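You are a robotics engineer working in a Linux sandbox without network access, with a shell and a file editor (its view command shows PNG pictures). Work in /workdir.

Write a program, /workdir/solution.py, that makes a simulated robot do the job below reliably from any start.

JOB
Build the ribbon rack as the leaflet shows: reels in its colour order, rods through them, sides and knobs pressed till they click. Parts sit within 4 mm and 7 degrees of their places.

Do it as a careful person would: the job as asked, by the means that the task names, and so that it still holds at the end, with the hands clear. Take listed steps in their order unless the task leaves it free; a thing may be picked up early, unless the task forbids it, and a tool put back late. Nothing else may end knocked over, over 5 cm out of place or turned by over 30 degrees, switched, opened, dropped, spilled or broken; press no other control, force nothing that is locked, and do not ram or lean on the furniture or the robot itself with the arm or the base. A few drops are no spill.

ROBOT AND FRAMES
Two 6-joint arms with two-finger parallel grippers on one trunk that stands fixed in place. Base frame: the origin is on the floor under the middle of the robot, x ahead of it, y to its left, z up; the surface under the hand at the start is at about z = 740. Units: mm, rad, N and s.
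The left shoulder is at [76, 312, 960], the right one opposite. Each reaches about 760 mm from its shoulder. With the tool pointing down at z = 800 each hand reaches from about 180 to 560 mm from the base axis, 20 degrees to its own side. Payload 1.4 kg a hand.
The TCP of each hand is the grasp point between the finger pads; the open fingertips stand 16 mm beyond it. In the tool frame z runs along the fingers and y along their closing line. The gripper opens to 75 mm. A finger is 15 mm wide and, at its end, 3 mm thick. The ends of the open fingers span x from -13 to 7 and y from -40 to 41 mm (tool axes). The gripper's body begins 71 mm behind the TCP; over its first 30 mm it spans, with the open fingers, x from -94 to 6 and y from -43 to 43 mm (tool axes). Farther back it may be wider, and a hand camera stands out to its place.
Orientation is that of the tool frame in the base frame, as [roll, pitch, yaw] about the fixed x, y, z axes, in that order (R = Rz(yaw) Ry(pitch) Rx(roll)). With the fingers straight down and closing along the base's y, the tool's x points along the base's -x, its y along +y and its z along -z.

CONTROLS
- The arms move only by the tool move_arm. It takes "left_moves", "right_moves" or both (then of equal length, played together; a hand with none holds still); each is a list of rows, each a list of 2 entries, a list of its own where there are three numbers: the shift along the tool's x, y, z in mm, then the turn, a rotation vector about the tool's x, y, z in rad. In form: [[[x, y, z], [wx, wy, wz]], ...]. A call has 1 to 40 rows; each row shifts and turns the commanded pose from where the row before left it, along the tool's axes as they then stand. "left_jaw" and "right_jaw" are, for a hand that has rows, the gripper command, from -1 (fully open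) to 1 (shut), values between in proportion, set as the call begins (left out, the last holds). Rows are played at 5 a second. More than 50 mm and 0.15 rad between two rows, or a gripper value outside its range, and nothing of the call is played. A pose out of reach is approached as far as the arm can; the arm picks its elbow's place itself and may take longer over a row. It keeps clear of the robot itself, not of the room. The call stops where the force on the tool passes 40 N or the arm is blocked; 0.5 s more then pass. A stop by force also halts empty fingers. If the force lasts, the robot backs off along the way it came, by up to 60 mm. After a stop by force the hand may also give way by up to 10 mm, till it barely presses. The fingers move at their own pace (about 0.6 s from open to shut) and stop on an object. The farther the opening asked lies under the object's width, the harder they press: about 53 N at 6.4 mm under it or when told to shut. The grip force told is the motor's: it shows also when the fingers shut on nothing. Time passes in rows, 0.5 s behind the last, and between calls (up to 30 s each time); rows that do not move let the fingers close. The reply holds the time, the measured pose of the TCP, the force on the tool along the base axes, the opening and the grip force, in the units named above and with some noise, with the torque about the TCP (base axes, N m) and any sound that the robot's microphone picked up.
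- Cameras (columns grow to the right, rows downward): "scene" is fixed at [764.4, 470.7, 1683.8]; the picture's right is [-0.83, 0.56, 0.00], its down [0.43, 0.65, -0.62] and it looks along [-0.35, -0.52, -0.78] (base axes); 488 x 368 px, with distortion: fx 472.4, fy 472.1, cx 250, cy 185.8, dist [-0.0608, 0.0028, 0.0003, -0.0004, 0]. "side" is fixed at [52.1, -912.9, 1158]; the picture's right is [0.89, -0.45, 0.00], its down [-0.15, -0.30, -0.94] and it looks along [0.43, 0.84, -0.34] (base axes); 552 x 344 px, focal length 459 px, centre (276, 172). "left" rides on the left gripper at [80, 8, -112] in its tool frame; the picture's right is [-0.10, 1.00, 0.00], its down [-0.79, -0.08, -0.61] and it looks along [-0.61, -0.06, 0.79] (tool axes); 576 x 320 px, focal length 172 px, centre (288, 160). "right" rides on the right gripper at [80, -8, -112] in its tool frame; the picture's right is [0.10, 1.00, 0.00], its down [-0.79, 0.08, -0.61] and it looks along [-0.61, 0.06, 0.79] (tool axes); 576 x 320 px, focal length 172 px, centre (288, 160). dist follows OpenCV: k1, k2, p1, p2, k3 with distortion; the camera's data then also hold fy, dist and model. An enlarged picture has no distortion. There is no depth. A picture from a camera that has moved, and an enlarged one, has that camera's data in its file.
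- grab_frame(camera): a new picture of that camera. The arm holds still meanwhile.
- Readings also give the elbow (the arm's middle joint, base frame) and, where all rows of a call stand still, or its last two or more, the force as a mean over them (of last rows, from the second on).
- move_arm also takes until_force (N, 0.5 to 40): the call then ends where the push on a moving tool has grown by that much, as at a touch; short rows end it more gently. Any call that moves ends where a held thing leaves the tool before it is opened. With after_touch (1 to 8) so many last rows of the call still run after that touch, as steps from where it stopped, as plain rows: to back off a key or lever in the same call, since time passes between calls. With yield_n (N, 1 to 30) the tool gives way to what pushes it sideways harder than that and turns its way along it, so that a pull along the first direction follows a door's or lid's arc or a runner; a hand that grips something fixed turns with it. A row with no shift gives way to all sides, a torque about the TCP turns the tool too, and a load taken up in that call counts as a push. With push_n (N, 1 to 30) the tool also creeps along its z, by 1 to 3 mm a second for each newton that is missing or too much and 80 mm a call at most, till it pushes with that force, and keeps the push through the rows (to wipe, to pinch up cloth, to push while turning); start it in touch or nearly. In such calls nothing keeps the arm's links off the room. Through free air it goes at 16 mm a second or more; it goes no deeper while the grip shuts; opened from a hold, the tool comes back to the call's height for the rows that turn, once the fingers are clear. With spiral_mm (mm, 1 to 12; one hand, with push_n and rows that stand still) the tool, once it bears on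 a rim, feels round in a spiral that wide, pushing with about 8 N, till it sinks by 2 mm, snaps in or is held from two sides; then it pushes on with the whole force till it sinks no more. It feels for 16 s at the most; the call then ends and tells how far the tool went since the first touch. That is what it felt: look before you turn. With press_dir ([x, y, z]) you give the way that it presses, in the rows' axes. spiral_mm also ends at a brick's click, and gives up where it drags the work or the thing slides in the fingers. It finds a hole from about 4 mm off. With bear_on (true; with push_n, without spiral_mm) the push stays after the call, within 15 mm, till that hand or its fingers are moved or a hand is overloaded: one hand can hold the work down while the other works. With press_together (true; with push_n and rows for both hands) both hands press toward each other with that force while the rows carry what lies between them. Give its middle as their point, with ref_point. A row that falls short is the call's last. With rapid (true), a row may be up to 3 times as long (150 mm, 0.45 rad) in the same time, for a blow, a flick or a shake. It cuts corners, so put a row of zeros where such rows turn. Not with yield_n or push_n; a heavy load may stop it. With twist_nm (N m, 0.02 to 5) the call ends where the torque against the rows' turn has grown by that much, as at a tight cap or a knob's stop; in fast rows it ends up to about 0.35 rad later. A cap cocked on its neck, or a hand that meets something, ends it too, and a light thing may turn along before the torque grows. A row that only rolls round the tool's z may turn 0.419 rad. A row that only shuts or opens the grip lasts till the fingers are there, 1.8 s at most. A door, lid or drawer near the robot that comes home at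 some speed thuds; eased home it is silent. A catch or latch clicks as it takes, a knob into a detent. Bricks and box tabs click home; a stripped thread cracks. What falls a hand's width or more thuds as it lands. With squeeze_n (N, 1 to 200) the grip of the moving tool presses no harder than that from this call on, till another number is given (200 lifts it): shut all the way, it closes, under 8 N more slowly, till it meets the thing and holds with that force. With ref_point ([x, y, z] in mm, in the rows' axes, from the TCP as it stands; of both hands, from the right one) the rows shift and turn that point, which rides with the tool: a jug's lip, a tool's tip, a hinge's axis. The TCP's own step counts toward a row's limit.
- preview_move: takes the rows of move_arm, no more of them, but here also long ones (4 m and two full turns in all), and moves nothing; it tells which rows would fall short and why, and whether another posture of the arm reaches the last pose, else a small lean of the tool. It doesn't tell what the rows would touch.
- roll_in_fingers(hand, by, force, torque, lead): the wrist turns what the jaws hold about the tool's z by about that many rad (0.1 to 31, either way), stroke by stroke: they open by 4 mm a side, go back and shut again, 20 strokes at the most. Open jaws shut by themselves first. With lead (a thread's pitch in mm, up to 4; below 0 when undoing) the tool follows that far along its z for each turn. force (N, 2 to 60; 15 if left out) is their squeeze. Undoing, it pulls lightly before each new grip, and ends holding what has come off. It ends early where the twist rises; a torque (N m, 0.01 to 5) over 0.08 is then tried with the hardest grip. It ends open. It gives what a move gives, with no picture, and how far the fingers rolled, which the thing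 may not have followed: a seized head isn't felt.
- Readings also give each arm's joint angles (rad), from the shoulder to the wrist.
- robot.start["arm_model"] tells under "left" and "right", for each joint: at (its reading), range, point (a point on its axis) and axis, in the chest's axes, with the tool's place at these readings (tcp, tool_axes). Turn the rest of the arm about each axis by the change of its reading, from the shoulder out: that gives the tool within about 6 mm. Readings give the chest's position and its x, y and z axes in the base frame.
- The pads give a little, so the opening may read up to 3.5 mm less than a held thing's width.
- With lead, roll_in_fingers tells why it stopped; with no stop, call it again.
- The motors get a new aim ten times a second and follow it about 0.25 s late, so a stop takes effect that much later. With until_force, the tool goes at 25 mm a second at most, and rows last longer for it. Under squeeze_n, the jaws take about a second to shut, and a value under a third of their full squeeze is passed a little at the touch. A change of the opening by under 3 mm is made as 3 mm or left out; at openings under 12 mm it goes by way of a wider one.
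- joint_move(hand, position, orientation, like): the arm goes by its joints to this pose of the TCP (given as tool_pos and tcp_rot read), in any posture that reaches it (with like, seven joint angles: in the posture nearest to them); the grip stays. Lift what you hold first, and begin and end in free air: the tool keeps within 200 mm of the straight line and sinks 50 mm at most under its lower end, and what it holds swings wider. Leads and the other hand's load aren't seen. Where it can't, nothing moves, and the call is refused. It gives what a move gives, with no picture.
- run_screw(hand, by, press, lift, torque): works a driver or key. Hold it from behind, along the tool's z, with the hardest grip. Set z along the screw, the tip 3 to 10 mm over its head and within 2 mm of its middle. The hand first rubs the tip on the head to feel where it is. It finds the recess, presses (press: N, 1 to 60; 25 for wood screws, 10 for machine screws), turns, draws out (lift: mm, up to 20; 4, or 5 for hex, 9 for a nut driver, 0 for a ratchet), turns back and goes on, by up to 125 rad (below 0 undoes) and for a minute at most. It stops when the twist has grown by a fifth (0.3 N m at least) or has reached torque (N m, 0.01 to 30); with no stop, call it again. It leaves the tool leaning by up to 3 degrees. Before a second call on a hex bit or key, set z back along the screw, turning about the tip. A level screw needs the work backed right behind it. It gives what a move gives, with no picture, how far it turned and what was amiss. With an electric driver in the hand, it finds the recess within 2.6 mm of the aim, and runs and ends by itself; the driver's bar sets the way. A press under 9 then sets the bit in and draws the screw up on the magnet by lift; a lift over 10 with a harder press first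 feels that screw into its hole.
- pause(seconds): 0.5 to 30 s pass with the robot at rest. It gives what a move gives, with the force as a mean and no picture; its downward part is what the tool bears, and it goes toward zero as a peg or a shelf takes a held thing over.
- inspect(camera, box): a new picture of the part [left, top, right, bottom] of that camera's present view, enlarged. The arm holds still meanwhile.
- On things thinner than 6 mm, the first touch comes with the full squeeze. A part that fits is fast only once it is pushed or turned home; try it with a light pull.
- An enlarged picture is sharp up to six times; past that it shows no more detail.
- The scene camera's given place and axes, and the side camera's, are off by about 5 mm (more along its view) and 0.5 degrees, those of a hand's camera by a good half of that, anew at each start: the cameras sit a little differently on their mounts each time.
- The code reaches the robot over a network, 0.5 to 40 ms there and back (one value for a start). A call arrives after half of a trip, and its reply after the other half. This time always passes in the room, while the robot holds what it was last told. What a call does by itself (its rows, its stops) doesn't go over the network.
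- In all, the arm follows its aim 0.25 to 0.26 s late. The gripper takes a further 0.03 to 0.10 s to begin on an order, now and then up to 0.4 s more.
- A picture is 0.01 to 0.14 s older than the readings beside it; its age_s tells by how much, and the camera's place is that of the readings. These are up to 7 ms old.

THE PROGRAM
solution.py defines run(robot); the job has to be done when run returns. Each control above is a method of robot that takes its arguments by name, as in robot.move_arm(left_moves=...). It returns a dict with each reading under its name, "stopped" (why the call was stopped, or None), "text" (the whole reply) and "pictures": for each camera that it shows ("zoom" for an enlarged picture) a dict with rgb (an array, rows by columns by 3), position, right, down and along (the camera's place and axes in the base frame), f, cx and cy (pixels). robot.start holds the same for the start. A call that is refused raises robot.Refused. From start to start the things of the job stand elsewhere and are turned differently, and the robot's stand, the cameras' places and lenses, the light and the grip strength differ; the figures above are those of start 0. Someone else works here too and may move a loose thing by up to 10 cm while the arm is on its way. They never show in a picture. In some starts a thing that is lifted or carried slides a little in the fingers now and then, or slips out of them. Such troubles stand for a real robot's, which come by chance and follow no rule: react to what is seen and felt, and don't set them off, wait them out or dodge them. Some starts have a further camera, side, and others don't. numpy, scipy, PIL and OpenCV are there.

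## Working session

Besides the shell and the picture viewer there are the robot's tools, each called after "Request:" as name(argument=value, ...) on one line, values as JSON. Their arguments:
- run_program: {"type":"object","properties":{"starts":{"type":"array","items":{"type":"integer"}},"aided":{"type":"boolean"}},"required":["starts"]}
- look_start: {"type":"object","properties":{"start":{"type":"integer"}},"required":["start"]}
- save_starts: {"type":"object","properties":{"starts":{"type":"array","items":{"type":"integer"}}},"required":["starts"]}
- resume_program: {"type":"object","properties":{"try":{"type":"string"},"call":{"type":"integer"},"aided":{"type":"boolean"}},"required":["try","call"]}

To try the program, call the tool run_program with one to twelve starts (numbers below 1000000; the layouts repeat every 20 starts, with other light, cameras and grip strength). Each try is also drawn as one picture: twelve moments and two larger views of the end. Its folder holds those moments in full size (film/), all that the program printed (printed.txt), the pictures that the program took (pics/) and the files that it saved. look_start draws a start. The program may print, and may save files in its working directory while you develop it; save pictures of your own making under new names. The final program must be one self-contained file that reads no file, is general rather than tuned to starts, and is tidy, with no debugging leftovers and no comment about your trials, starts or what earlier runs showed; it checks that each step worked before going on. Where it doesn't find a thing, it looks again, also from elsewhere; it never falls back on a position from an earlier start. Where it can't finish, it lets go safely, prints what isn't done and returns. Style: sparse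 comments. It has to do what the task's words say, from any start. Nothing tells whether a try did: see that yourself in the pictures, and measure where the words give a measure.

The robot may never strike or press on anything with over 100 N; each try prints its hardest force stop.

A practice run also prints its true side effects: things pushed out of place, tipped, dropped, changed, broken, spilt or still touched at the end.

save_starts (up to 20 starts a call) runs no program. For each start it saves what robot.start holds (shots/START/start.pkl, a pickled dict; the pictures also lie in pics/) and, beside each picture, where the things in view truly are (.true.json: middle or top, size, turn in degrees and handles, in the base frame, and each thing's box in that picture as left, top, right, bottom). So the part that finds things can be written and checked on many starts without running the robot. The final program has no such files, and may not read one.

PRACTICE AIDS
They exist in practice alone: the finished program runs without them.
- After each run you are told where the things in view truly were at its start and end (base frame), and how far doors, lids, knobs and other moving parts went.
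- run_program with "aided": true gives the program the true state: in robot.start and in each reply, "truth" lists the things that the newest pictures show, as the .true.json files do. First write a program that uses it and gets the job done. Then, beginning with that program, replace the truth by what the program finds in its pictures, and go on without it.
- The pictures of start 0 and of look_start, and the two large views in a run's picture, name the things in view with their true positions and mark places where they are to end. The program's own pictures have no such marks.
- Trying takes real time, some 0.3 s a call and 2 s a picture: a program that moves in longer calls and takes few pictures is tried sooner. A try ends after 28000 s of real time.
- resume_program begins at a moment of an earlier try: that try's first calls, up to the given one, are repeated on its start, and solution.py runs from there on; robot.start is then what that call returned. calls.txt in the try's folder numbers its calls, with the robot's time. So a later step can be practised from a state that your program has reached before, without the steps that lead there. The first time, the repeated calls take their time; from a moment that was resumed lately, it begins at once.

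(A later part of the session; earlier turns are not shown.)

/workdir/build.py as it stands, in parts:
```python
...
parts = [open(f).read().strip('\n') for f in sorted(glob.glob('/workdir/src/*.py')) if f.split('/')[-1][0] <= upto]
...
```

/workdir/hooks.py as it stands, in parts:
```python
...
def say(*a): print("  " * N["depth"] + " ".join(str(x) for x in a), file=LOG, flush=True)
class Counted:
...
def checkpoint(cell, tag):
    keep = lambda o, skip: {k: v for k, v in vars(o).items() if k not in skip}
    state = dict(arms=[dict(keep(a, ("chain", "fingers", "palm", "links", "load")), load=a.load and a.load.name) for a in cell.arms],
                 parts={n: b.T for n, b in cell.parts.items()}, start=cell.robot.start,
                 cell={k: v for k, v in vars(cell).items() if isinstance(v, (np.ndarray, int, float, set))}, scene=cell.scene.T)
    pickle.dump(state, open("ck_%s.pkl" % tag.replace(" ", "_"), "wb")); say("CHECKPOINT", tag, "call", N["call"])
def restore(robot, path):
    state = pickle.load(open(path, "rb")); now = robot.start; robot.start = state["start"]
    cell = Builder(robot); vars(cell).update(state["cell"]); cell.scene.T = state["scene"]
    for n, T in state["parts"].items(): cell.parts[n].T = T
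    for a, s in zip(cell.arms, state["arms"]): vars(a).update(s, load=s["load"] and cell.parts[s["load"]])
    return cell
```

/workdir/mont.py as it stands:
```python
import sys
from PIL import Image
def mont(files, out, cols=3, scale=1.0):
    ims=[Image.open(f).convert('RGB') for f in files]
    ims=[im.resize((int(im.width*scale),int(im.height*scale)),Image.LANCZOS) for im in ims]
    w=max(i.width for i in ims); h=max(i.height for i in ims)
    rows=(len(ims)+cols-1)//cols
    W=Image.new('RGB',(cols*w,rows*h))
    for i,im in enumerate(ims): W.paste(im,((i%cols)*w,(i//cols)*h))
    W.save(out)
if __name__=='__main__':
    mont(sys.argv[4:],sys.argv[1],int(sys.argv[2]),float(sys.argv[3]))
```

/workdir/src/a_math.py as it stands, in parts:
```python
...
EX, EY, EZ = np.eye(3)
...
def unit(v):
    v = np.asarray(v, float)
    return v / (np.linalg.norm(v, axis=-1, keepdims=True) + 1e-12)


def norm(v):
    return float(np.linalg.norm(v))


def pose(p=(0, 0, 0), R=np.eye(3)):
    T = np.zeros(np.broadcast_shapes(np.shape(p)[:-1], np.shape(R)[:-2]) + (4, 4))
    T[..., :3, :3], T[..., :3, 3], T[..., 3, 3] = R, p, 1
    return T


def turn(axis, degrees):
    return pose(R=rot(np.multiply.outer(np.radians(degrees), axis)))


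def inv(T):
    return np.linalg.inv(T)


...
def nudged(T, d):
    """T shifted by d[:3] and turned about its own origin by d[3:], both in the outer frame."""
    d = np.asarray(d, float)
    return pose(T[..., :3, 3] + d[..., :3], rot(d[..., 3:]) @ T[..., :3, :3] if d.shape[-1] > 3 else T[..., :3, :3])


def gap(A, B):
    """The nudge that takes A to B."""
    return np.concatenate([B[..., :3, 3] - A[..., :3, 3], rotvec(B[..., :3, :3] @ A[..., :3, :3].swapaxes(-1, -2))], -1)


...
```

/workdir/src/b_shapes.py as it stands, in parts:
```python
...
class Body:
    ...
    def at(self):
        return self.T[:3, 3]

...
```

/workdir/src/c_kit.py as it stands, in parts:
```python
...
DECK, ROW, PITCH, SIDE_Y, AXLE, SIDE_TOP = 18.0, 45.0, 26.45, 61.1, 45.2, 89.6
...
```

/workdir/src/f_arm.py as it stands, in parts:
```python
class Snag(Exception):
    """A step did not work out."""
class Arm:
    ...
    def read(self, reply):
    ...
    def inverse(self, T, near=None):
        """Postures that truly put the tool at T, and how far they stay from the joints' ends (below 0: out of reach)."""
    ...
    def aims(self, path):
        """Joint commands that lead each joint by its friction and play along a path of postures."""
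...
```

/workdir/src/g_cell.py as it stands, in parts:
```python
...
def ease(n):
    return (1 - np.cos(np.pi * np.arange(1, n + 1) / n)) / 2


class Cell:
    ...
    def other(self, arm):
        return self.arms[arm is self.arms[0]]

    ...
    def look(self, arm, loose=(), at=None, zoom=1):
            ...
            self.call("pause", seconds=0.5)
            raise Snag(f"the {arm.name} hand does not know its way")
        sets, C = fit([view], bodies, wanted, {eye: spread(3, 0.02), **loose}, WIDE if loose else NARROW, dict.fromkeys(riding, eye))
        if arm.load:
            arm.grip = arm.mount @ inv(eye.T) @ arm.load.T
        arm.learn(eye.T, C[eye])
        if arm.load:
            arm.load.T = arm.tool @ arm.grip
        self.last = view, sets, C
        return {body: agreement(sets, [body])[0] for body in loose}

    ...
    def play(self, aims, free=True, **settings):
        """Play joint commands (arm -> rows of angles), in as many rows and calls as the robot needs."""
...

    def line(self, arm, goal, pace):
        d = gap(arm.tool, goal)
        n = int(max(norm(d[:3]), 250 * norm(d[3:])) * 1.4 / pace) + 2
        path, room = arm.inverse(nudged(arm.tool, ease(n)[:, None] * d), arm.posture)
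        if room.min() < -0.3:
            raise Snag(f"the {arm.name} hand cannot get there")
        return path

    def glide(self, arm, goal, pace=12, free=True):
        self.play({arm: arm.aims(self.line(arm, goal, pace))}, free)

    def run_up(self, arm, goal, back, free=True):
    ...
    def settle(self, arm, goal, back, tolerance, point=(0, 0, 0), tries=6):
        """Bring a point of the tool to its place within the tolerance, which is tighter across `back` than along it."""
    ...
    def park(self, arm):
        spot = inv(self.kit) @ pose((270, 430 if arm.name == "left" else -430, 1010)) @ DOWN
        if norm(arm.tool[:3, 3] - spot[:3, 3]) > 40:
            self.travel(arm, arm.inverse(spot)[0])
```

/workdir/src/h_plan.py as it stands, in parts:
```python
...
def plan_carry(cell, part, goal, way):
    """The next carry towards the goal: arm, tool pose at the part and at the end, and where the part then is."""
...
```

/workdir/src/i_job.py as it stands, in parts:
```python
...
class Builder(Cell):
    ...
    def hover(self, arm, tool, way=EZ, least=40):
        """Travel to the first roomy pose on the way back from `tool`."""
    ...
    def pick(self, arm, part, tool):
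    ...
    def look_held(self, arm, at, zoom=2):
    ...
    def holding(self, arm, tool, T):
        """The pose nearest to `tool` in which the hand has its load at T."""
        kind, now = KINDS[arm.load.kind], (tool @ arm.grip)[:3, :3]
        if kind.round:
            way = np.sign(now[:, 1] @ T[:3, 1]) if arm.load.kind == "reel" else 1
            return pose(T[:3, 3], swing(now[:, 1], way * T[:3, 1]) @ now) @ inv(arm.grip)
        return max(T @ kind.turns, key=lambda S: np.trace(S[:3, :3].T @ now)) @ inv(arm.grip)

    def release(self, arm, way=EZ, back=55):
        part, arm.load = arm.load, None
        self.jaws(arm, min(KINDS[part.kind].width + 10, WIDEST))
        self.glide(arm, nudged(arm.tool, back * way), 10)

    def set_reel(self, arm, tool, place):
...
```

```bash
cd /workdir && cat src/h_plan.py src/i_job.py hooks.py x7.py build.py devlib.py
```

```text
def grasps(spots, yaws, axis, tilts, pads):
    """Tool poses in a part's frame: over each spot, turned and tilted, with that spot at `pads` in the tool's axes."""
    return [pose(s) @ turn(axis, t) @ turn(EZ, yaw) @ DOWN @ pose(-np.array(p))
            for s in spots for yaw in yaws for t in tilts for p in pads]


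class Kind:
    """How parts of one kind are taken.

    `turns` are the rotations under which such a part stays the same; `rough` grasps only serve to move it.
    """

    def __init__(self, width, squeeze, turns, holds, rough=()):
        self.width, self.squeeze, self.turns = width, squeeze, np.array(turns)
        self.holds, self.fine, self.round = np.array([*holds, *rough]), len(holds), len(turns) > 4


SPINS, HALVES = turn(EY, np.arange(0, 360, 10)), turn(EZ, [0, 180])
KINDS = dict(
    reel=Kind(54, 20, [s @ h for s in SPINS for h in HALVES], grasps([(0, 0, 0)], [90], EX, range(-49, 50, 7), [(-2, 0, 2)])),
    side=Kind(11.7, 200, HALVES, grasps([(0, 0, 60)], [0], EY, range(-40, 41, 8), [(-2, 0, 0)])),
    rail=Kind(21.5, 30, HALVES, grasps([(0, 0, 0)], [90], EX, range(-36, 37, 12), [(-2, 0, 7), (-1, 0, 11)]),
              [turn(EY, roll) @ g for roll in (-28, -14, 0, 14, 28)
               for g in grasps(np.outer((-55, 0, 55), EY), [90], EX, (-24, 0, 24), [(0, 0, 12)])]),
    rod=Kind(21.8, 200, SPINS, grasps([(0, 7.7, 0)], [-90], EX, [-45], [(0, 0, 14)]),
             grasps([(0, 7.7, 0)], [-90, 90], EX, [-25, 0, 25], [(0, 0, 10)])),
    knob=Kind(21.8, 200, SPINS, grasps([(0, 0, 0)], [90], EX, [45], [(0, 0, 14)])
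              + grasps([(0, 0, 0)], [-90, 90], EX, [-25, 0, 25], [(0, 0, 11)])))


def upright(part, T):
    """The same pose of a round part, spun so that its own z points up."""
    if not KINDS[part.kind].round:
        return T
    return T @ turn(EY, np.degrees(np.arctan2(T[2, 0], T[2, 2])))


class Holds:
    """The ways in which one arm can hold a part at the pose T, coming in along the offsets in `way`."""

    def __init__(self, cell, arm, part, T, way, spare, fine=False):
        self.cell, self.arm, self.part, self.T, self.way = cell, arm, part, T, np.array(way, float)
        kind = KINDS[part.kind]
        self.opening = min(kind.width + spare, WIDEST)
        self.tools = upright(part, T) @ kind.turns @ kind.holds[:, None]
        tilt = np.arccos(np.clip(-self.tools[..., 2, 2], -1, 1))
        level = np.abs(self.tools[..., 2, 1])
        self.cost = np.where(tilt < 1.05, (tilt / 0.6) ** 2 + (level / 0.4) ** 2, np.inf)
        self.cost[kind.fine:] += np.inf if fine else 1
        self.postures = np.zeros(self.cost.shape + (len(way), 6))
        near = None
        for i, offset in enumerate(self.way):
            live = np.isfinite(self.cost)
            if live.any():
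                q, room = arm.inverse(nudged(self.tools[live], offset), near if near is None else near[live])
                strain = (np.maximum(1.15 - q[:, 2], 0) / 0.3) ** 2 + (np.maximum(0.2 - room, 0) / 0.15) ** 2
                self.cost[live] += np.where(room > 0, strain / len(way), np.inf)
                self.postures[live, i] = q
            near = self.postures[:, :, i]
        self.checked = {}

    def best(self, hold):
        """Cost and tool pose of the best clear way to use this grasp."""
        if hold not in self.checked:
            arm, found = self.arm, (np.inf, None)
            obstacles = [b for b in self.cell.parts.values() if b is not self.part] + self.cell.keep_out
            for k in np.argsort(self.cost[hold]):
                if self.cost[hold, k] >= found[0]:
                    break
                least = 8
                for offset, posture in zip(self.way, self.postures[hold, k]):
                    if least > 1.5:
                        *fingers, palm = arm.hand(nudged(self.tools[hold, k], offset), self.opening)
                        least = min(clearance(fingers, obstacles, least), clearance([palm] + arm.limb(posture)[1:], obstacles, least + 7) - 7)
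                cost = self.cost[hold, k] + 4 / least if least > 1.5 else np.inf
                found = min(found, (cost, self.tools[hold, k]), key=lambda f: f[0])
            self.checked[hold] = found
        return self.checked[hold]


def best_carry(sources, goals):
    """Of the arms' holds at two places, the cheapest pair with one grasp: cost, arm, tool pose here and there."""
    bounds = [(a.cost[j].min() + b.cost[j].min(), j, a, b) for a, b in zip(sources, goals) for j in range(len(a.cost))]
    best = np.inf, None, None, None
    for bound, j, a, b in sorted(bounds, key=lambda x: x[0]):
        if bound >= best[0]:
            break
        if np.isfinite(b.best(j)[0]) and a.best(j)[0] + b.best(j)[0] < best[0]:
            best = a.best(j)[0] + b.best(j)[0], a.arm, a.best(j)[1], b.best(j)[1]
    return best


LIFT, SPARE = [0 * EZ, 25 * EZ, 60 * EZ], 12


def rests(cell, part):
    """Free places where a part may wait to be taken anew, the handiest first."""
    if part.kind == "reel":
        poses = [pose((x, y, 27)) for x, y in CRADLES.values()]
    elif part.kind == "side":
        poses = [pose((STORE_X, g * 375, 12.5)) for g in (-1, 1)]
    else:
        lying = dict(rod=pose(10.7 * EZ) @ turn(EX, 2.3), knob=pose(10.9 * EZ), rail=pose(5.8 * EZ))[part.kind]
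        poses = [pose(p) @ turn(EZ, yaw) @ lying for p in lattice(range(-85, 170, 20), range(-340, 341, 20), [0])
                 for yaw in range(0, 360, 45)]
    poses.sort(key=lambda T: norm(apply(cell.kit, T[:3, 3])[:2] - (400, 0)))
    mat, now = cell.parts["mat"], part.T
    others = [b for b in cell.parts.values() if b not in (part, mat)]
    if part.kind not in ("reel", "side"):
        others.append(Body("blocks", mat.solids[2:], mat.T))
    given = []
    for T in poses:
        x = apply(T, part.skin)[:, 0]
        if MAT_X[0] + 5 < x.min() and x.max() < MAT_X[1] - 5 and all(np.abs(T - G).max() > 45 or T[:3, 0] @ G[:3, 0] < 0.9 for G in given):
            part.T = T
            free = clearance([part], others, 13) >= 13
            part.T = now
            if free:
                given.append(T)
                yield T


def plan_carry(cell, part, goal, way):
    """The next carry towards the goal: arm, tool pose at the part and at the end, and where the part then is."""
    sources = [Holds(cell, arm, part, part.T, LIFT, SPARE) for arm in cell.arms]
    goals = [Holds(cell, arm, part, goal, way, 8, True) for arm in cell.arms]
    cost, *carry = best_carry(sources, goals)
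    options = [(cost, carry, goal)]
    if cost > 7:
        for T in itertools.islice(rests(cell, part), 150):
            here = [Holds(cell, arm, part, T, LIFT, SPARE) for arm in cell.arms]
            second = best_carry(here, goals)[0]
            if np.isfinite(second):
                first, *carry = best_carry(sources, here)
                options.append((max(first, second) + 0.2 * min(first, second) + 3, carry, T))
            if sum(np.isfinite(o[0]) for o in options) > 5:
                break
    cost, carry, T = min(options, key=lambda o: o[0])
    if not np.isfinite(cost):
        raise Snag(f"there is no way to take the {part.name}")
    return (*carry, T)
def tool_spread(tool, shift, turns):
    """Like spread, for a doubt that is told in the tool's axes."""
    R = np.kron(np.eye(2), tool[:3, :3])
    return R @ spread(shift, turns) @ R.T


RESTING = spread((4, 4, 0.5), (0.03, 0.03, 0.1))
STEADY = spread((0.7, 0.7, 0.02), (0.0003, 0.0003, 0.01))


class Builder(Cell):
    def wake(self, arm):
        """Show the arm the kit from well above, so that it learns its own errors."""
        self.relax(arm)
        shoulder = arm.chain.point[0]
        for share, height, yaw in ((0, 200, 0), (0.5, 150, 50)):
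            spot = np.array([0, np.clip(shoulder[1] * (1 - share), -330, 330), height])
            bearing = np.degrees(np.arctan2(*(spot - shoulder)[1::-1]))
            posture, room = arm.inverse(pose(spot) @ turn(EZ, bearing) @ turn(EY, -15) @ turn(EZ, yaw * np.sign(shoulder[1])) @ DOWN)
            self.travel(arm, posture)
            if not share:
                self.seat_camera(arm)
            self.look(arm)
        self.park(arm)

    def hover(self, arm, tool, way=EZ, least=40):
        """Travel to the first roomy pose on the way back from `tool`."""
        obstacles, options = self.obstacles(arm), []
        for back in range(least, 125, 12):
            posture, room = arm.inverse(nudged(tool, back * way))
            if room > -0.05:
                options.append((self.room_at(arm, posture, obstacles, limit=12), -back, posture))
                if options[-1][0] >= 12:
                    break
        if not options:
            raise Snag(f"the {arm.name} hand cannot get there")
        self.travel(arm, max(options, key=lambda o: o[:2])[2])

    def look_at(self, arm, part, zoom=1):
        before = part.T
        seen = self.look(arm, {part: RESTING}, part.at, zoom)[part]
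        if KINDS[part.kind].round:
            part.T = pose(part.at, swing(before[:3, 1], part.T[:3, 1]) @ before[:3, :3])
        return seen

    def pick(self, arm, part, tool):
        kind, grip = KINDS[part.kind], inv(tool) @ part.T
        self.jaws(arm, min(kind.width + SPARE, WIDEST))
        self.hover(arm, tool)
        if self.look_at(arm, part) < 0.3:
            raise Snag(f"the {part.name} is not where it was")
        near = max(18, self.room_above(arm, part, part.T @ inv(grip)))
        self.glide(arm, nudged(part.T @ inv(grip), near * EZ))
        self.look_at(arm, part, 2)
        self.settle(arm, nudged(part.T @ inv(grip), near * EZ), 10 * EZ, 1.5)
        tool = part.T @ inv(grip)
        self.glide(arm, nudged(tool, 2 * EZ), 8)
        self.settle(arm, tool, 10 * EZ, 1.0, tries=4)
        self.jaws(arm, 0, kind.squeeze)
        self.jaws(arm, 0, kind.squeeze)
        if not kind.width - 4 < arm.opening < kind.width + 4:
            raise Snag(f"the grip on the {part.name} missed")
        self.look_at(arm, part, 2)
        arm.load, arm.grip = part, inv(arm.tool) @ part.T
        self.glide(arm, nudged(arm.tool, 50 * EZ), 10)

    def room_above(self, arm, part, tool):
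        """How far above the grasp the fingers are clear of the part, wherever it may stand between them."""
        for height in range(5, 60, 4):
            if clearance(arm.hand(nudged(tool, height * EZ), 0)[:2], [part], 3) >= 3:
                break
        return height

    def look_held(self, arm, at, zoom=2):
        part = arm.load
        before = arm.grip
        loose = {part: tool_spread(arm.tool, (1, 0.3, 1), (0.01, 0.05, 0.01)), self.base: STEADY}
        seen = self.look(arm, loose, at, zoom)[part]
        if KINDS[part.kind].round:
            arm.grip = pose(arm.grip[:3, 3], swing(before[:3, 1], arm.grip[:3, 1]) @ before[:3, :3])
        return seen

    def holding(self, arm, tool, T):
        """The pose nearest to `tool` in which the hand has its load at T."""
        kind, now = KINDS[arm.load.kind], (tool @ arm.grip)[:3, :3]
        if kind.round:
            way = np.sign(now[:, 1] @ T[:3, 1]) if arm.load.kind == "reel" else 1
            return pose(T[:3, 3], swing(now[:, 1], way * T[:3, 1]) @ now) @ inv(arm.grip)
        return max(T @ kind.turns, key=lambda S: np.trace(S[:3, :3].T @ now)) @ inv(arm.grip)

    def release(self, arm, way=EZ, back=55):
        part, arm.load = arm.load, None
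        self.jaws(arm, min(KINDS[part.kind].width + 10, WIDEST))
        self.glide(arm, nudged(arm.tool, back * way), 10)

    def set_reel(self, arm, tool, place):
        part = arm.load

        def goal(height):
            return self.holding(arm, tool, nudged(self.base.T @ place, height * EZ))

        self.hover(arm, goal(0))
        self.look_held(arm, part.at - 25 * EZ, 1)
        self.settle(arm, goal(part.at[2] - AXLE), 10 * EZ, 1.5, arm.grip[:3, 3])
        self.glide(arm, goal(13), 8)
        self.look_held(arm, part.at - 10 * EZ)
        self.settle(arm, goal(11), 10 * EZ, 0.6, arm.grip[:3, 3])
        for _ in range(5):
            self.run_up(arm, goal(2), 12 * EZ, False)
            self.look_held(arm, part.at - 10 * EZ)
            if part.at[2] < AXLE + 5.5:
                break
        else:
            raise Snag(f"the {part.name} reel does not go in")
        self.glide(arm, nudged(arm.tool, (AXLE - part.at[2]) * EZ), 4, False)
        self.release(arm)
        part.T = self.base.T @ place
import os, pickle, time, traceback
np.set_printoptions(suppress=True, linewidth=200, precision=1, floatmode="fixed")
LOG = open("log.txt", "w"); N = dict(call=0, pic=0, depth=0)
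def say(*a): print("  " * N["depth"] + " ".join(str(x) for x in a), file=LOG, flush=True)
class Counted:
    def __init__(self, robot): self.robot, self.start, self.Refused = robot, robot.start, robot.Refused
    def __getattr__(self, name):
        def f(**kw):
            N["call"] += 1
            r = getattr(self.robot, name)(**kw)
            extra = [l for l in r["text"].split("\n") if l and not l.startswith(("t:", "left_", "right_", "chest", "left joints", "right joints"))]
            if name not in ("inspect", "grab_frame") and extra: say("#%d" % N["call"], name, "|".join(extra)[:420])
            return r
        return f
def overlay(view, E):
    im = cv2.resize(view.rgb, None, fx=2, fy=2, interpolation=cv2.INTER_CUBIC)
    if len(E.uv):
        X, r, w, J = E.residuals(1.5)
        for p, t, ww, rg in zip(view.project(X)[0], E.tangent, w, E.ridge):
            q = (p + 0.5) * 2 - 0.5
            cv2.line(im, tuple(((q - 2 * t) * 16).astype(int)), tuple(((q + 2 * t) * 16).astype(int)), ((0, 255, 255) if rg else (0, 255, 0)) if ww > 0.3 else (255, 0, 0), 1, cv2.LINE_AA, 4)
    return im
def six(d): return "%s %s" % (d[:3], np.degrees(d[3:]))
def wrap(cls, name, fn):
    if hasattr(cls, name):
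        old = getattr(cls, name); setattr(cls, name, lambda self, *a, **k: fn(old, self, *a, **k))
_fit = fit
def fit(views, *a, **k):
    out = _fit(views, *a, **k); N["last"] = views[0], out[0]; return out
def shot(tag):
    N["pic"] += 1; os.makedirs("ov", exist_ok=True); view, sets = N["last"]
    cv2.imwrite("ov/%03d.jpg" % N["pic"], overlay(view, sets[0])[..., ::-1]); return "%s p%d ag %.2f" % (tag, N["pic"], agreement(sets)[0])
def h_look(old, self, arm, loose=(), *a, **k):
    T0 = arm.tool; B0 = {b: (arm.grip if b is arm.load else b.T) for b in dict(loose)}
    try: seen = old(self, arm, loose, *a, **k)
    finally: tag = shot("look " + arm.name[0])
    say(tag, "tool", six(gap(T0, arm.tool)), *["| %s %.2f d %s%s" % (b.name, seen[b], six(gap(T, arm.grip if b is arm.load else b.T)), " at %s" % b.at) for b, T in B0.items() if b.name != "base" or norm(b.at - T[:3, 3]) > .3])
    return seen
def h_move(name):
    def f(old, self, arm, goal, *a, **k):
        c = N["call"]; r = old(self, arm, goal, *a, **k)
        say(name, "x%d" % (N["call"] - c), "miss", six(gap(goal, arm.tool)), "F", arm.force); return r
    return f
def h_step(name):
    def f(old, self, *a, **k):
        say("#%d" % N["call"], name, *[getattr(x, "name") for x in a if hasattr(x, "name")]); N["depth"] += 1
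        try: return old(self, *a, **k)
        except Snag as e: say("SNAG", e); raise
        finally: N["depth"] -= 1
    return f
def h_seat(old, self, arm):
    m = arm.mount; old(self, arm); say(shot("mount"), six(gap(m, arm.mount)))
def h_jaws(old, self, arm, *a, **k):
    old(self, arm, *a, **k); say("jaws", arm.name[0], a, arm.opening)
wrap(Builder, "look", h_look); wrap(Builder, "seat_camera", h_seat); wrap(Builder, "jaws", h_jaws)
for n in ("glide", "settle"): wrap(Builder, n, h_move(n))
for n in dir(Builder):
    if n in ("wake", "pick", "release", "fetch", "search", "recover") or n.startswith(("set_", "press")): wrap(Builder, n, h_step(n))
def checkpoint(cell, tag):
    keep = lambda o, skip: {k: v for k, v in vars(o).items() if k not in skip}
    state = dict(arms=[dict(keep(a, ("chain", "fingers", "palm", "links", "load")), load=a.load and a.load.name) for a in cell.arms],
                 parts={n: b.T for n, b in cell.parts.items()}, start=cell.robot.start,
                 cell={k: v for k, v in vars(cell).items() if isinstance(v, (np.ndarray, int, float, set))}, scene=cell.scene.T)
    pickle.dump(state, open("ck_%s.pkl" % tag.replace(" ", "_"), "wb")); say("CHECKPOINT", tag, "call", N["call"])
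def restore(robot, path):
    state = pickle.load(open(path, "rb")); now = robot.start; robot.start = state["start"]
    cell = Builder(robot); vars(cell).update(state["cell"]); cell.scene.T = state["scene"]
    for n, T in state["parts"].items(): cell.parts[n].T = T
    for a, s in zip(cell.arms, state["arms"]): vars(a).update(s, load=s["load"] and cell.parts[s["load"]])
    return cell
def run(robot):
    c = Builder(Counted(robot)); t0 = time.time()
    try:
        for a in c.arms: c.relax(a); c.park(a)
        for a in c.arms: c.wake(a)
        checkpoint(c, "awake")
        for x, row in ((45, "teal blue purple pink"), (-45, "red orange yellow green")):
            for i, n in enumerate(row.split()):
                part, place = c.parts[n], pose((x, (1.5 - i) * PITCH, AXLE))
                arm, A, B, T = plan_carry(c, part, c.base.T @ place, LIFT)
                c.park(c.other(arm)); c.pick(arm, part, A); c.set_reel(arm, B, place)
        for a in c.arms: c.park(a)
        checkpoint(c, "reels")
    except Exception: traceback.print_exc(); say(traceback.format_exc())
    print("took", round(time.time() - t0))
import sys, glob
upto = sys.argv[1]; extra = sys.argv[2:]
parts = [open(f).read().strip('\n') for f in sorted(glob.glob('/workdir/src/*.py')) if f.split('/')[-1][0] <= upto]
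parts += [open(f).read().strip('\n') for f in extra]
open('/workdir/solution.py', 'w').write('\n\n\n'.join(parts) + '\n')
import dev, pickle, time, sys, glob
globals().update(dev.load())
def draw(view, E, scale=2, colour_by_weight=True, sc=1.5):
    im = cv2.resize(view.rgb, None, fx=scale, fy=scale, interpolation=cv2.INTER_CUBIC)
    if len(E.uv):
        X, r, w, J = E.residuals(sc)
        uv = view.project(X)[0]
        for p, t, ww, rg in zip(uv, E.tangent, w, E.ridge):
            q = (p + 0.5) * scale - 0.5
            c = ((0, 255, 255) if rg else (0, 255, 0)) if ww > 0.3 else (255, 0, 0)
            cv2.line(im, tuple(((q - 2 * t) * 16).astype(int)), tuple(((q + 2 * t) * 16).astype(int)), c, 1, cv2.LINE_AA, 4)
    return im
def tile(ims, cols, out):
    w = max(i.shape[1] for i in ims); h = max(i.shape[0] for i in ims)
    W = np.zeros((h * ((len(ims) + cols - 1) // cols), w * cols, 3), np.uint8)
    for k, im in enumerate(ims): W[k // cols * h:k // cols * h + im.shape[0], k % cols * w:k % cols * w + im.shape[1]] = im
    cv2.imwrite(out, W[..., ::-1])
```

```bash
cd /workdir && ls runs/012_start0 runs/012_start0/ov && cat runs/012_start0/calls.txt | tail -32 | cut -c1-200 && python3 mont.py v/a.png 2 0.7 runs/012_start0/ov/009.jpg runs/012_start0/ov/010.jpg runs/012_start0/ov/011.jpg runs/012_start0/ov/012.jpg runs/012_start0/ov/014.jpg runs/012_start0/ov/016.jpg; nproc; free -g
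```

```text
runs/012_start0:
calls.txt
ck_awake.pkl
film
film.png
log.txt
ov
pics
printed.txt
solution.py

runs/012_start0/ov:
001.jpg
002.jpg
003.jpg
004.jpg
005.jpg
006.jpg
007.jpg
008.jpg
009.jpg
010.jpg
011.jpg
012.jpg
013.jpg
014.jpg
015.jpg
016.jpg
24 35.6 s move_arm
25 40.9 s move_arm
26 40.9 s grab_frame
27 42.4 s move_arm
28 42.4 s inspect
29 44.7 s move_arm
30 47.4 s move_arm
31 49.5 s move_arm
32 51.7 s move_arm
33 53.8 s move_arm
34 56.0 s move_arm
35 57.9 s move_arm
36 59.0 s move_arm
37 59.0 s inspect
38 61.9 s move_arm
39 65.3 s move_arm
40 65.4 s grab_frame
41 67.5 s move_arm
42 69.4 s move_arm
43 71.7 s move_arm
44 71.7 s inspect
45 74.1 s move_arm
46 76.2 s move_arm
47 76.2 s inspect
48 78.6 s move_arm
49 78.6 s inspect
50 81.5 s move_arm
51 81.5 s inspect
52 84.0 s move_arm
53 84.0 s inspect
54 86.4 s move_arm
55 86.4 s inspect
2
               total        used        free      shared  buff/cache   available
Mem:               3           0           3           0           0           3
Swap:              0           0           0
```

View /workdir/v/a.png

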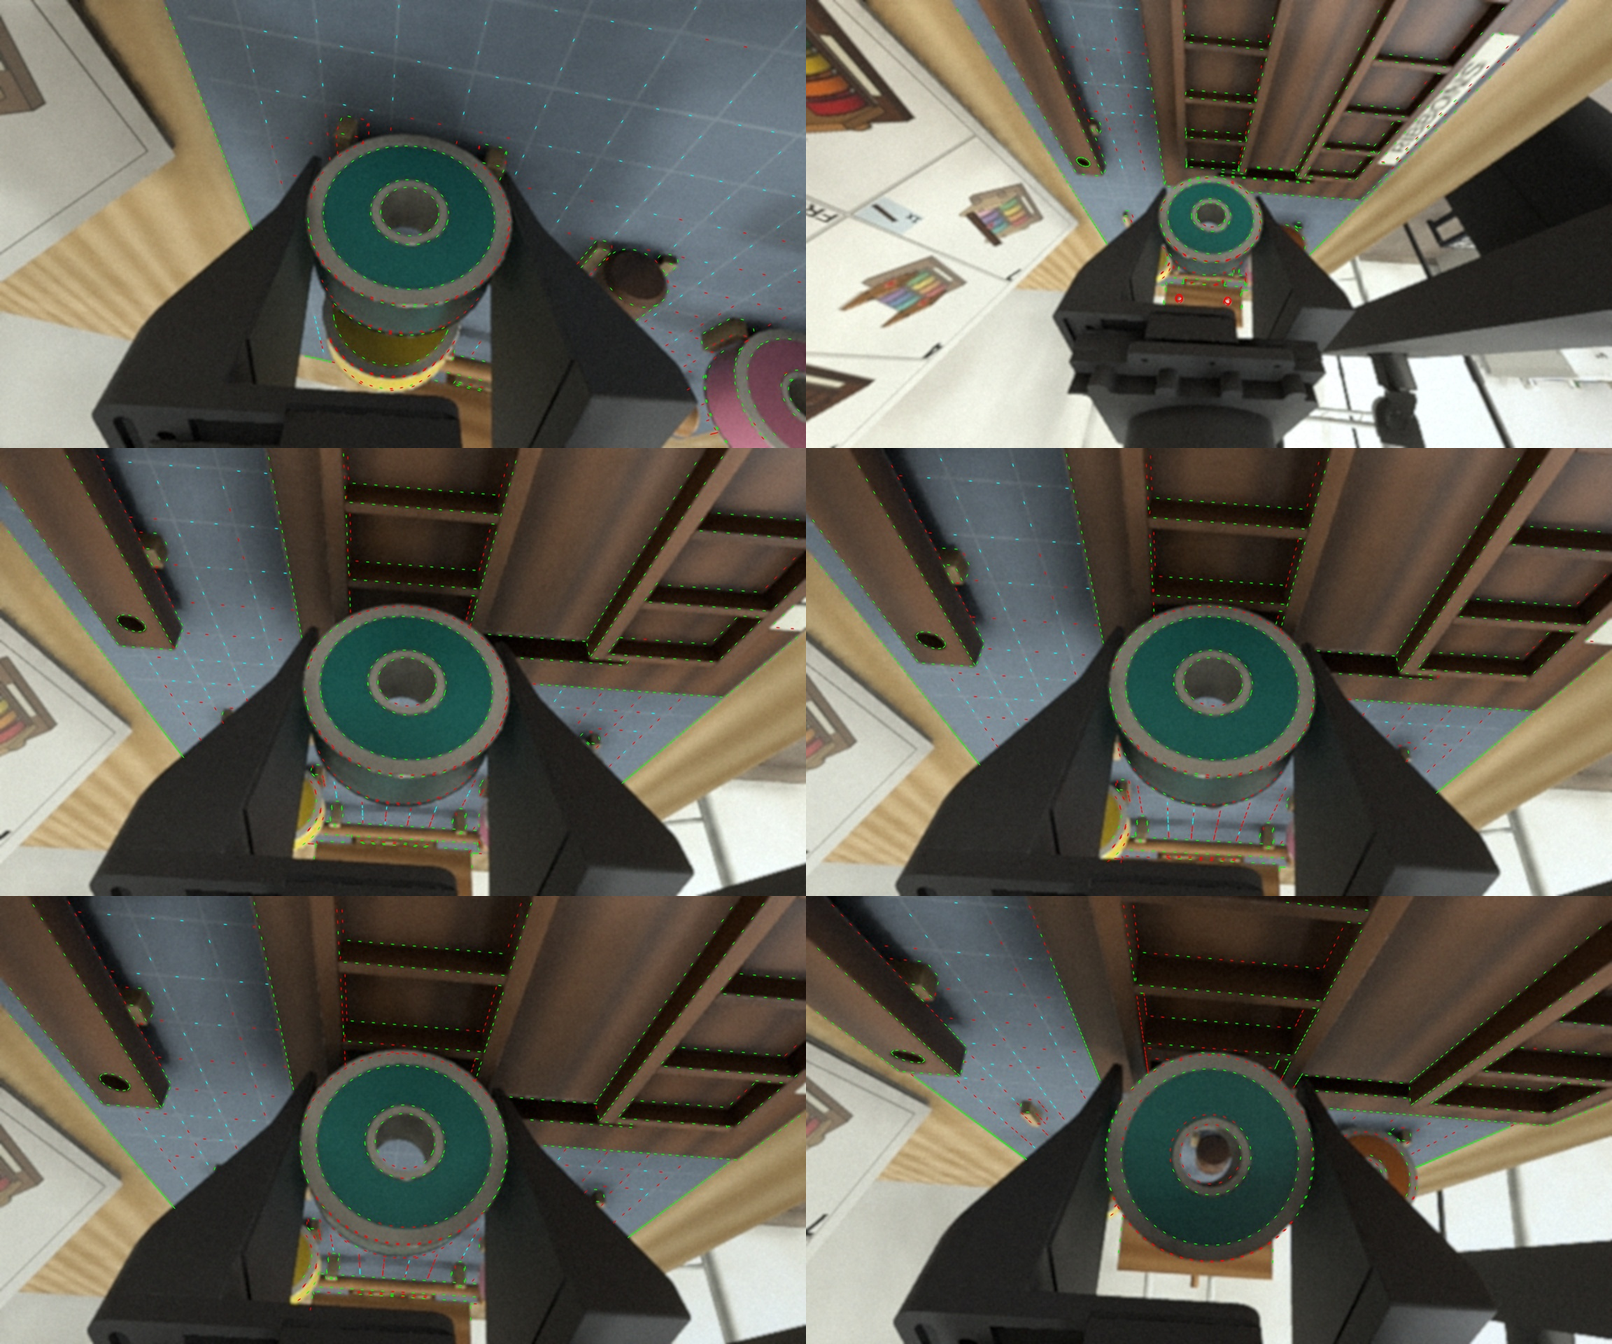

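```bash
cd /workdir
python3 - <<'E'
import re
p='src/g_cell.py'; s=open(p).read()
s=s.replace('''        self.last = view, sets, C
''','')
s=s.replace('''    def line(self, arm, goal, pace):
        d = gap(arm.tool, goal)
        n = int(max(norm(d[:3]), 250 * norm(d[3:])) * 1.4 / pace) + 2
        path, room = arm.inverse(nudged(arm.tool, ease(n)[:, None] * d), arm.posture)
        if room.min() < -0.3:
            raise Snag(f"the {arm.name} hand cannot get there")
        return path

    def glide(self, arm, goal, pace=12, free=True):
        self.play({arm: arm.aims(self.line(arm, goal, pace))}, free)
''','''    def line(self, arm, stops, pace):
        """Postures that lead the tool straight from stop to stop, at `pace` mm a row."""
        poses = []
        for a, b in zip([arm.tool, *stops], stops):
            d = gap(a, b)
            poses.append(nudged(a, ease(int(max(norm(d[:3]), 120 * norm(d[3:])) * 1.4 / pace) + 2)[:, None] * d))
        path, room = arm.inverse(np.concatenate(poses), arm.posture)
        if room.min() < -0.3:
            raise Snag(f"the {arm.name} hand cannot get there")
        return path

    def glide(self, arm, *stops, pace=12, free=True):
        self.play({arm: arm.aims(self.line(arm, stops, pace))}, free)
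''')
open(p,'w').write(s)
p='src/i_job.py'; s=open(p).read()
s=s.replace("nudged(tool, 2 * EZ), 8)","nudged(tool, 1 * EZ), pace=8)").replace("50 * EZ), 10)","50 * EZ))").replace("back * way), 10)","back * way))")
s=s.replace('''        self.settle(arm, nudged(part.T @ inv(grip), near * EZ), 10 * EZ, 1.5)
''','''        self.settle(arm, nudged(part.T @ inv(grip), near * EZ), 10 * EZ, 2.5)
''').replace("self.settle(arm, tool, 10 * EZ, 1.0, tries=4)","self.settle(arm, tool, 10 * EZ, 1.6, tries=3)")
s=s[:s.index("    def set_reel")]+'''    def set_reel(self, arm, tool, place):
        """Dip one flange into the pocket, slide it up to the wall and stand the reel up."""
        part = arm.load

        def leaning(degrees, y, z):
            """The hand's pose with the low flange's foot `y` from the wall and `z` over the floor."""
            T = self.base.T @ place @ pose((0, y - 11.7, z - 27)) @ turn(EX, degrees) @ pose((0, 10.7, 27))
            return self.holding(arm, tool, T)

        self.hover(arm, leaning(14, 1, 15), unit((0, -0.25, 1)), 30)
        self.look_held(arm, part.at - 25 * EZ, 1)
        self.glide(arm, leaning(14, 2, 15), pace=8)
        self.look_held(arm, part.at - 10 * EZ)
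        self.settle(arm, leaning(14, 2, 15), 10 * unit((0, -0.25, 1)), 1.5, arm.grip[:3, 3])
        self.glide(arm, leaning(14, 4.5, 4.5), pace=3, free=False)
        self.look_held(arm, part.at - 10 * EZ)
        self.glide(arm, leaning(14, -1.5, 4), pace=2, free=False)
        self.look_held(arm, part.at - 10 * EZ)
        self.glide(arm, leaning(7, -1, 1.5), leaning(0, 0, 0.5), pace=3, free=False)
        self.look_held(arm, part.at - 10 * EZ)
        if part.at[2] > AXLE + 5.5:
            raise Snag(f"the {part.name} reel does not go in")
        self.release(arm)
        part.T = self.base.T @ place
'''
open(p,'w').write(s)
p='hooks.py'; s=open(p).read()
s=s.replace('''            r = getattr(self.robot, name)(**kw)
''','''            t0 = time.time(); r = getattr(self.robot, name)(**kw); SPENT[name] = SPENT.get(name, 0) + time.time() - t0; N["t"] = r.get("t", N.get("t"))
''').replace("N = dict(call=0","SPENT = {}; N = dict(call=0")
s=s.replace('''" at %s" % b.at)''','''" at %s y %s" % (b.at, np.degrees(b.T[:3, 1])))''')
s=s.replace('''c = N["call"]; r = old(self, arm, goal, *a, **k)
''','''c = N["call"]; r = old(self, arm, goal, *a, **k); goal = a[-1] if a and name == "glide" else goal
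''')
open(p,'w').write(s)
E
cat > x7.py <<'E'
def run(robot):
    c = restore(Counted(robot), "/workdir/runs/012_start0/ck_awake.pkl"); t0 = time.time(); N["call"] = 23
    try:
        for x, row in ((45, "teal blue purple pink"), (-45, "red orange yellow green")):
            for i, n in enumerate(row.split()):
                part, place = c.parts[n], pose((x, (1.5 - i) * PITCH, AXLE))
                arm, A, B, T = plan_carry(c, part, c.base.T @ place, [np.zeros(6), (0, -3, 8, 0.25, 0, 0), (0, -14, 55, 0.25, 0, 0)])
                c.park(c.other(arm)); c.pick(arm, part, A); c.set_reel(arm, B, place)
                checkpoint(c, n)
        for a in c.arms: c.park(a)
        checkpoint(c, "reels")
    except Exception: traceback.print_exc(); say(traceback.format_exc())
    print("took", round(time.time() - t0), {k: round(v) for k, v in SPENT.items()}, N["t"], N["call"])
E
python3 build.py i hooks.py x7.py
```

```text
(no output)
```

Request:
resume_program(try="012_start0", call=23, aided=true)

```text
start 0: the program ran to its end; ended at 380 s after 187 calls; force stops 0; side effects: none; picture: runs/013_start0/film.png
truly, at the start (base frame, mm): rod middle [433.0, 165.0, 769.0], turned -90.0 degrees; rod middle [433.0, -445.0, 769.0], turned -90.0 degrees; red ribbon reel middle [513.0, -305.0, 777.0], turned 180.0 degrees; orange ribbon reel middle [353.0, 25.0, 777.0], turned 180.0 degrees; yellow ribbon reel middle [513.0, 95.0, 777.0], turned 180.0 degrees; green ribbon reel middle [353.0, -375.0, 777.0], turned 180.0 degrees; teal ribbon reel middle [513.0, 25.0, 777.0], turned 180.0 degrees; blue ribbon reel middle [513.0, -375.0, 777.0], turned 180.0 degrees; purple ribbon reel middle [353.0, -305.0, 777.0], turned 180.0 degrees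; pink ribbon reel middle [353.0, 95.0, 777.0], turned 180.0 degrees; top rail middle [543.0, -140.0, 764.0], turned -90.0 degrees; rack side middle [433.0, 235.0, 798.0], turned -90.0 degrees; rod knob middle [433.0, 60.0, 761.0], turned 0.0 degrees; rack side middle [433.0, -515.0, 798.0], turned -90.0 degrees; rod knob middle [433.0, -340.0, 761.0], turned 0.0 degrees; rack base middle [394.0, -140.0, 763.0], turned -90.0 degrees
truly, at the end (base frame, mm): rod middle [433.0, 165.0, 769.0], turned -90.0 degrees; rod middle [433.0, -445.0, 769.0], turned -90.0 degrees; red ribbon reel middle [352.0, -100.0, 796.0], turned -2.0 degrees; orange ribbon reel middle [353.0, -128.0, 796.0], turned -180.0 degrees; yellow ribbon reel middle [352.0, -154.0, 795.0], turned 180.0 degrees; green ribbon reel middle [353.0, -179.0, 796.0], turned 0.0 degrees; teal ribbon reel middle [442.0, -102.0, 795.0], turned -180.0 degrees; blue ribbon reel middle [444.0, -127.0, 796.0], turned 0.0 degrees; purple ribbon reel middle [444.0, -154.0, 796.0], turned 0.0 degrees; pink ribbon reel middle [444.0, -179.0, 796.0], turned -180.0 degrees; top rail middle [543.0, -140.0, 764.0], turned -90.0 degrees; rack side middle [433.0, 235.0, 798.0], turned -90.0 degrees; rod knob middle [433.0, 60.0, 761.0], turned 0.0 degrees; rack side middle [433.0, -515.0, 798.0], turned -90.0 degrees; rod knob middle [433.0, -340.0, 761.0], turned 0.0 degrees; rack base middle [394.0, -140.0, 763.0], turned -90.0 degrees
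took 457 {'move_arm': 401, 'grab_frame': 8, 'inspect': 20} 379.9 210
```

```bash
cd /workdir && cut -c1-230 runs/013_start0/log.txt | head -75
```

```text
#23 pick right teal
  jaws r (66,) 65.9
  look r p1 ag 0.73 tool [-1.0 -3.0 -4.1] [-0.8  0.2  0.5] | teal 0.70 d [ 0.1  1.2 -0.0] [ 0.4 -0.0 -0.3] at [115.1 166.2  27.0] y [ 0.3 57.3  0.4]
  glide x1 miss [-0.5  0.6  2.3] [ 0.3 -0.2 -0.3] F [-3.4 -1.8  3.2]
  look r p2 ag 0.75 tool [-0.7  0.1  0.1] [-0.1 -0.2 -0.0] | teal 0.85 d [ 0.1 -0.3 -0.2] [ 0.2 -0.0 -0.1] at [115.2 166.0  26.8] y [ 0.5 57.3  0.6]
  settle x0 miss [-1.2  1.0  2.6] [-0.0 -0.4 -0.2] F [-3.4 -1.8  3.2]
  glide x1 miss [-0.6  0.2 -0.3] [-0.1  0.0  0.4] F [-2.0  0.2  3.4]
  settle x0 miss [-0.6  0.2  0.7] [-0.1  0.0  0.4] F [-2.0  0.2  3.4]
  jaws r (0, 20) 54.3
  jaws r (0, 20) 54.3
  look r p3 ag 0.66 tool [ 0.4 -0.6 -0.3] [-0.1 -0.0  0.1] | teal 0.61 d [-1.1  0.3  0.3] [ 0.3 -0.0  1.3] at [114.0 166.3  27.1] y [-0.8 57.3  1.0]
  glide x1 miss [-1.5 -2.8 -6.7] [-0.6  1.0  0.0] F [ 1.8  2.0 -4.6]
#33 set_reel right
  look r p4 ag 0.82 tool [ 1.2 -0.2 -0.3] [ 0.1  0.2 -0.1] | teal 0.70 d [ 0.2  0.0 -0.2] [ 0.0 -0.2  0.0] at [48.5 26.1 90.4] y [-0.2 55.6 13.9] | base 0.89 d [-0.3 -0.1 -0.0] [-0.0  0.0 -0.0] at [-0.3 -0.1 -0.0] y [ 0.0 57.3 -0.
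  glide x1 miss [ 0.0 -0.2 -2.5] [-0.0  0.2 -0.2] F [ 1.8 -2.0  4.4]
  look r p5 ag 0.77 tool [ 1.0 -1.7  0.0] [-0.4 -0.2 -0.2] | teal 0.70 d [ 0.5 -0.0 -1.0] [ 0.0 -0.6  0.1] at [45.7 30.9 60.0] y [ 0.5 55.5 14.1] | base 0.89 d [-0.5  0.0  0.0] [-0.0 -0.0 -0.0] at [-0.8 -0.1 -0.0] y [ 0.0 57.3 -0.
  settle x2 miss [ 0.2 -0.7 -0.6] [-0.3 -0.0 -0.1] F [ 0.1 -1.4  4.4]
  glide x1 miss [-0.1  0.7  1.0] [ 0.1 -0.3 -0.1] F [ 0.5 -1.3  4.4]
  look r p6 ag 0.75 tool [ 0.0 -0.2 -0.2] [-0.0  0.0 -0.0] | teal 0.71 d [ 0.3  0.0 -0.4] [ 0.0 -0.2  0.0] at [44.1 36.3 52.5] y [ 0.1 55.5 14.1]
  glide x1 miss [-0.1  2.3  0.4] [ 0.7 -0.1  0.4] F [-0.1  2.3  2.9]
  look r p7 ag 0.75 tool [-1.1 -0.1 -0.2] [-0.1  0.2 -0.0] | teal 0.72 d [ 0.0 -0.0 -0.1] [ 0.0 -0.4  0.0] at [43.1 32.4 51.3] y [-0.2 55.3 14.9]
  glide x1 miss [0.4 0.4 1.1] [ 0.1 -0.3  0.1] F [-8.9 -4.8  0.8]
  look r p8 ag 0.75 tool [0.3 0.4 0.6] [-0.1 -0.1 -0.0] | teal 0.77 d [ 0.0 -0.0 -0.1] [-0.0 -0.5 -0.0] at [45.0 39.1 47.5] y [ 0.1 57.3  0.6] | base 0.89 d [-0.1  0.4  0.0] [-0.0 -0.0  0.1] at [-0.9  0.1  0.0] y [ 0.1 57.3  0.0]
  #45 release right
    jaws r (64,) 64.3
    glide x1 miss [-0.8 -0.7  0.0] [-0.1 -0.0 -0.1] F [ 1.0 -0.9 -5.8]
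CHECKPOINT teal call 47
#47 pick right blue
  jaws r (66,) 67.2
  look r p9 ag 0.65 tool [ 2.6  2.8 -0.1] [ 0.7 -0.2  0.1] | blue 0.84 d [ 0.6  0.5 -0.1] [ 0.3 -0.0 -1.0] at [ 115.6 -234.5   26.9] y [ 1.0 57.3  0.3]
  glide x1 miss [ 0.8 -0.6  1.6] [-0.3 -0.2  0.1] F [-1.0  0.1  4.7]
  look r p10 ag 0.76 tool [-1.0 -0.2  0.2] [ 0.1 -0.0 -0.1] | blue 0.88 d [-0.5  0.2 -0.2] [0.6 0.0 1.1] at [ 115.1 -234.2   26.7] y [-0.1 57.3  0.9]
  settle x0 miss [ 0.3 -1.1  2.0] [-0.8 -0.2 -1.1] F [-1.0  0.1  4.7]
  glide x1 miss [ 0.1 -0.5 -0.0] [-0.1 -0.1  0.1] F [0.6 1.0 4.1]
  settle x0 miss [ 0.1 -0.5  1.0] [-0.1 -0.1  0.1] F [0.6 1.0 4.1]
  jaws r (0, 20) 53.7
  jaws r (0, 20) 53.7
  look r p11 ag 0.74 tool [ 0.2 -0.2  0.1] [ 0.0 -0.1 -0.0] | blue 0.80 d [-0.1 -0.0 -0.0] [-0.2 -0.0  0.1] at [ 115.1 -234.3   26.7] y [-0.2 57.3  0.7]
  glide x1 miss [-0.1 -1.1  0.4] [-0.1  0.1  0.0] F [ 4.0  0.2 -3.8]
#57 set_reel right
  look r p12 ag 0.72 tool [-0.3  0.1 -0.2] [-0.3 -0.2 -0.2] | blue 0.66 d [ 0.4 -0.0  0.1] [0.0 2.1 0.1] at [ 43.1  -3.5 103.2] y [ -0.3 -55.2 -15.4] | base 0.76 d [0.4 0.1 0.0] [-0.0  0.0 -0.1] at [-0.6  0.2  0.0] y [ 0.2 57.3  0
  glide x1 miss [-0.3 -0.4 -1.8] [-0.3  0.3 -0.1] F [-2.4 -1.6  3.3]
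  look r p13 ag 0.81 tool [ 0.4  0.5 -0.3] [-0.1 -0.2 -0.2] | blue 0.78 d [-0.4  0.0  0.2] [-0.0 -1.4 -0.0] at [44.6  7.1 59.6] y [ -0.4 -56.0 -12.1] | base 0.89 d [ 0.3  0.6 -0.0] [-0.0  0.0 -0.2] at [-0.3  0.7 -0.0] y [ 0.4 57.3
  settle x1 miss [-0.4  0.9  0.8] [ 0.1 -0.1 -0.1] F [ 0.6 -0.3  4.2]
  glide x1 miss [ 0.3 -0.8 -1.2] [-0.2  0.0 -0.1] F [-2.5 -1.4  4.1]
  look r p14 ag 0.81 tool [ 0.2 -0.3 -0.2] [-0.1 -0.1 -0.1] | blue 0.80 d [ 0.1  0.0 -0.0] [ 0.0  0.1 -0.0] at [45.3  9.3 50.2] y [ -0.5 -55.6 -13.7]
  glide x1 miss [-0.0  1.8 -0.0] [0.2 0.1 0.2] F [ 5.0  1.7 -3.9]
  look r p15 ag 0.86 tool [ 0.1  0.0 -0.2] [ 0.0 -0.0  0.0] | blue 0.79 d [-0.2  0.0  0.1] [ 0.0 -0.2  0.0] at [44.9  6.1 50.7] y [ -0.2 -55.6 -13.8]
  glide x1 miss [ 0.4 -0.1 -1.3] [0.3 0.2 0.2] F [-8.1 -3.7  1.8]
  look r p16 ag 0.82 tool [0.3 1.1 0.3] [ 0.1 -0.1 -0.1] | blue 0.83 d [ 0.3  0.1 -0.3] [0.0 0.3 0.1] at [45.7 13.8 45.0] y [ -0.4 -57.3  -0.7] | base 0.88 d [-0.1  0.7  0.0] [-0.0  0.0  0.1] at [-0.4  1.3 -0.0] y [ 0.3 57.3 -0.0]
  #68 release right
    jaws r (64,) 63.7
    glide x1 miss [ 0.7 -0.1 -0.9] [ 0.0 -0.2  0.1] F [ 1.4 -0.6 -5.8]
CHECKPOINT blue call 70
#70 pick right purple
  jaws r (66,) 66.7
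  look r p17 ag 0.71 tool [ 0.3  0.9 -0.1] [ 0.3  0.4 -0.0] | purple 0.78 d [ 0.2  1.0 -0.1] [ 0.3 -0.0 -0.6] at [ -44.8 -164.0   26.9] y [ 0.6 57.3  0.3]
  glide x1 miss [ 0.3 -0.9 -1.0] [0.1 0.3 0.1] F [ 0.4 -1.1  3.8]
  look r p18 ag 0.76 tool [ 0.3 -0.0  0.1] [-0.1  0.1  0.1] | purple 0.81 d [-0.1 -0.2 -0.1] [0.5 0.0 0.7] at [ -44.9 -164.2   26.9] y [-0.2 57.3  0.8]
  settle x0 miss [ 0.8 -0.7 -0.8] [-0.5  0.5 -0.5] F [ 0.4 -1.1  3.8]
  glide x1 miss [-0.5  0.1 -2.0] [0.1 0.4 0.1] F [-0.4  1.7  4.7]
  settle x0 miss [-0.5  0.1 -1.0] [0.1 0.4 0.1] F [-0.4  1.7  4.7]
  jaws r (0, 20) 53.7
  jaws r (0, 20) 53.7
  look r p19 ag 0.73 tool [-0.2 -0.1 -0.5] [ 0.0  0.1 -0.0] | purple 0.73 d [-0.3 -0.1  0.2] [-0.2 -0.0  0.1] at [ -45.2 -164.3   27.1] y [-0.2 57.3  0.6]
  glide x1 miss [1.4 0.1 0.2] [-0.0 -0.4  0.1] F [ 0.7  1.4 -5.7]
#80 set_reel right
  look r p20 ag 0.77 tool [-0.3  0.7  0.9] [ 0.0 -0.1 -0.2] | purple 0.74 d [0.4 0.0 0.1] [0.0 1.7 0.0] at [ 43.0 -28.4 104.2] y [ -0.7 -55.2 -15.3]
  glide x1 miss [ 0.6 -0.3  1.1] [ 0.1 -0.1 -0.0] F [ 0.1 -2.4  4.8]
  look r p21 ag 0.84 tool [-0.3 -0.7 -0.3] [-0.0 -0.1  0.0] | purple 0.79 d [-0.4  0.0  0.1] [-0.0 -1.3  0.0] at [ 44.8 -19.6  62.6] y [ -0.4 -55.9 -12.7] | base 0.88 d [-0.1 -0.4  0.0] [ 0.0 -0.0  0.1] at [-0.5  0.7 -0.0] y [ 0.2
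  settle x0 miss [ 0.4 -1.1  0.6] [-1.2 -0.1 -0.2] F [ 0.1 -2.4  4.8]
  glide x1 miss [-1.8 -1.1 -0.8] [-0.4 -0.0  0.1] F [-1.2 -1.3  4.2]
  look r p22 ag 0.83 tool [-0.2  0.1 -0.1] [ 0.0 -0.0  0.1] | purple 0.80 d [-0.1 -0.0  0.1] [ 0.0 -0.1  0.0] at [ 42.4 -17.2  50.5] y [ -0.1 -55.7 -13.5]
  glide x1 miss [-0.8  1.5  0.0] [ 0.1 -0.1  0.0] F [-7.6  1.0  2.3]
  look r p23 ag 0.87 tool [0.0 0.0 0.0] [ 0.0 -0.0 -0.0] | purple 0.82 d [-0.0 -0.0  0.0] [0.0 0.1 0.1] at [ 43.5 -20.5  51.0] y [ -0.3 -55.6 -14.0]
```

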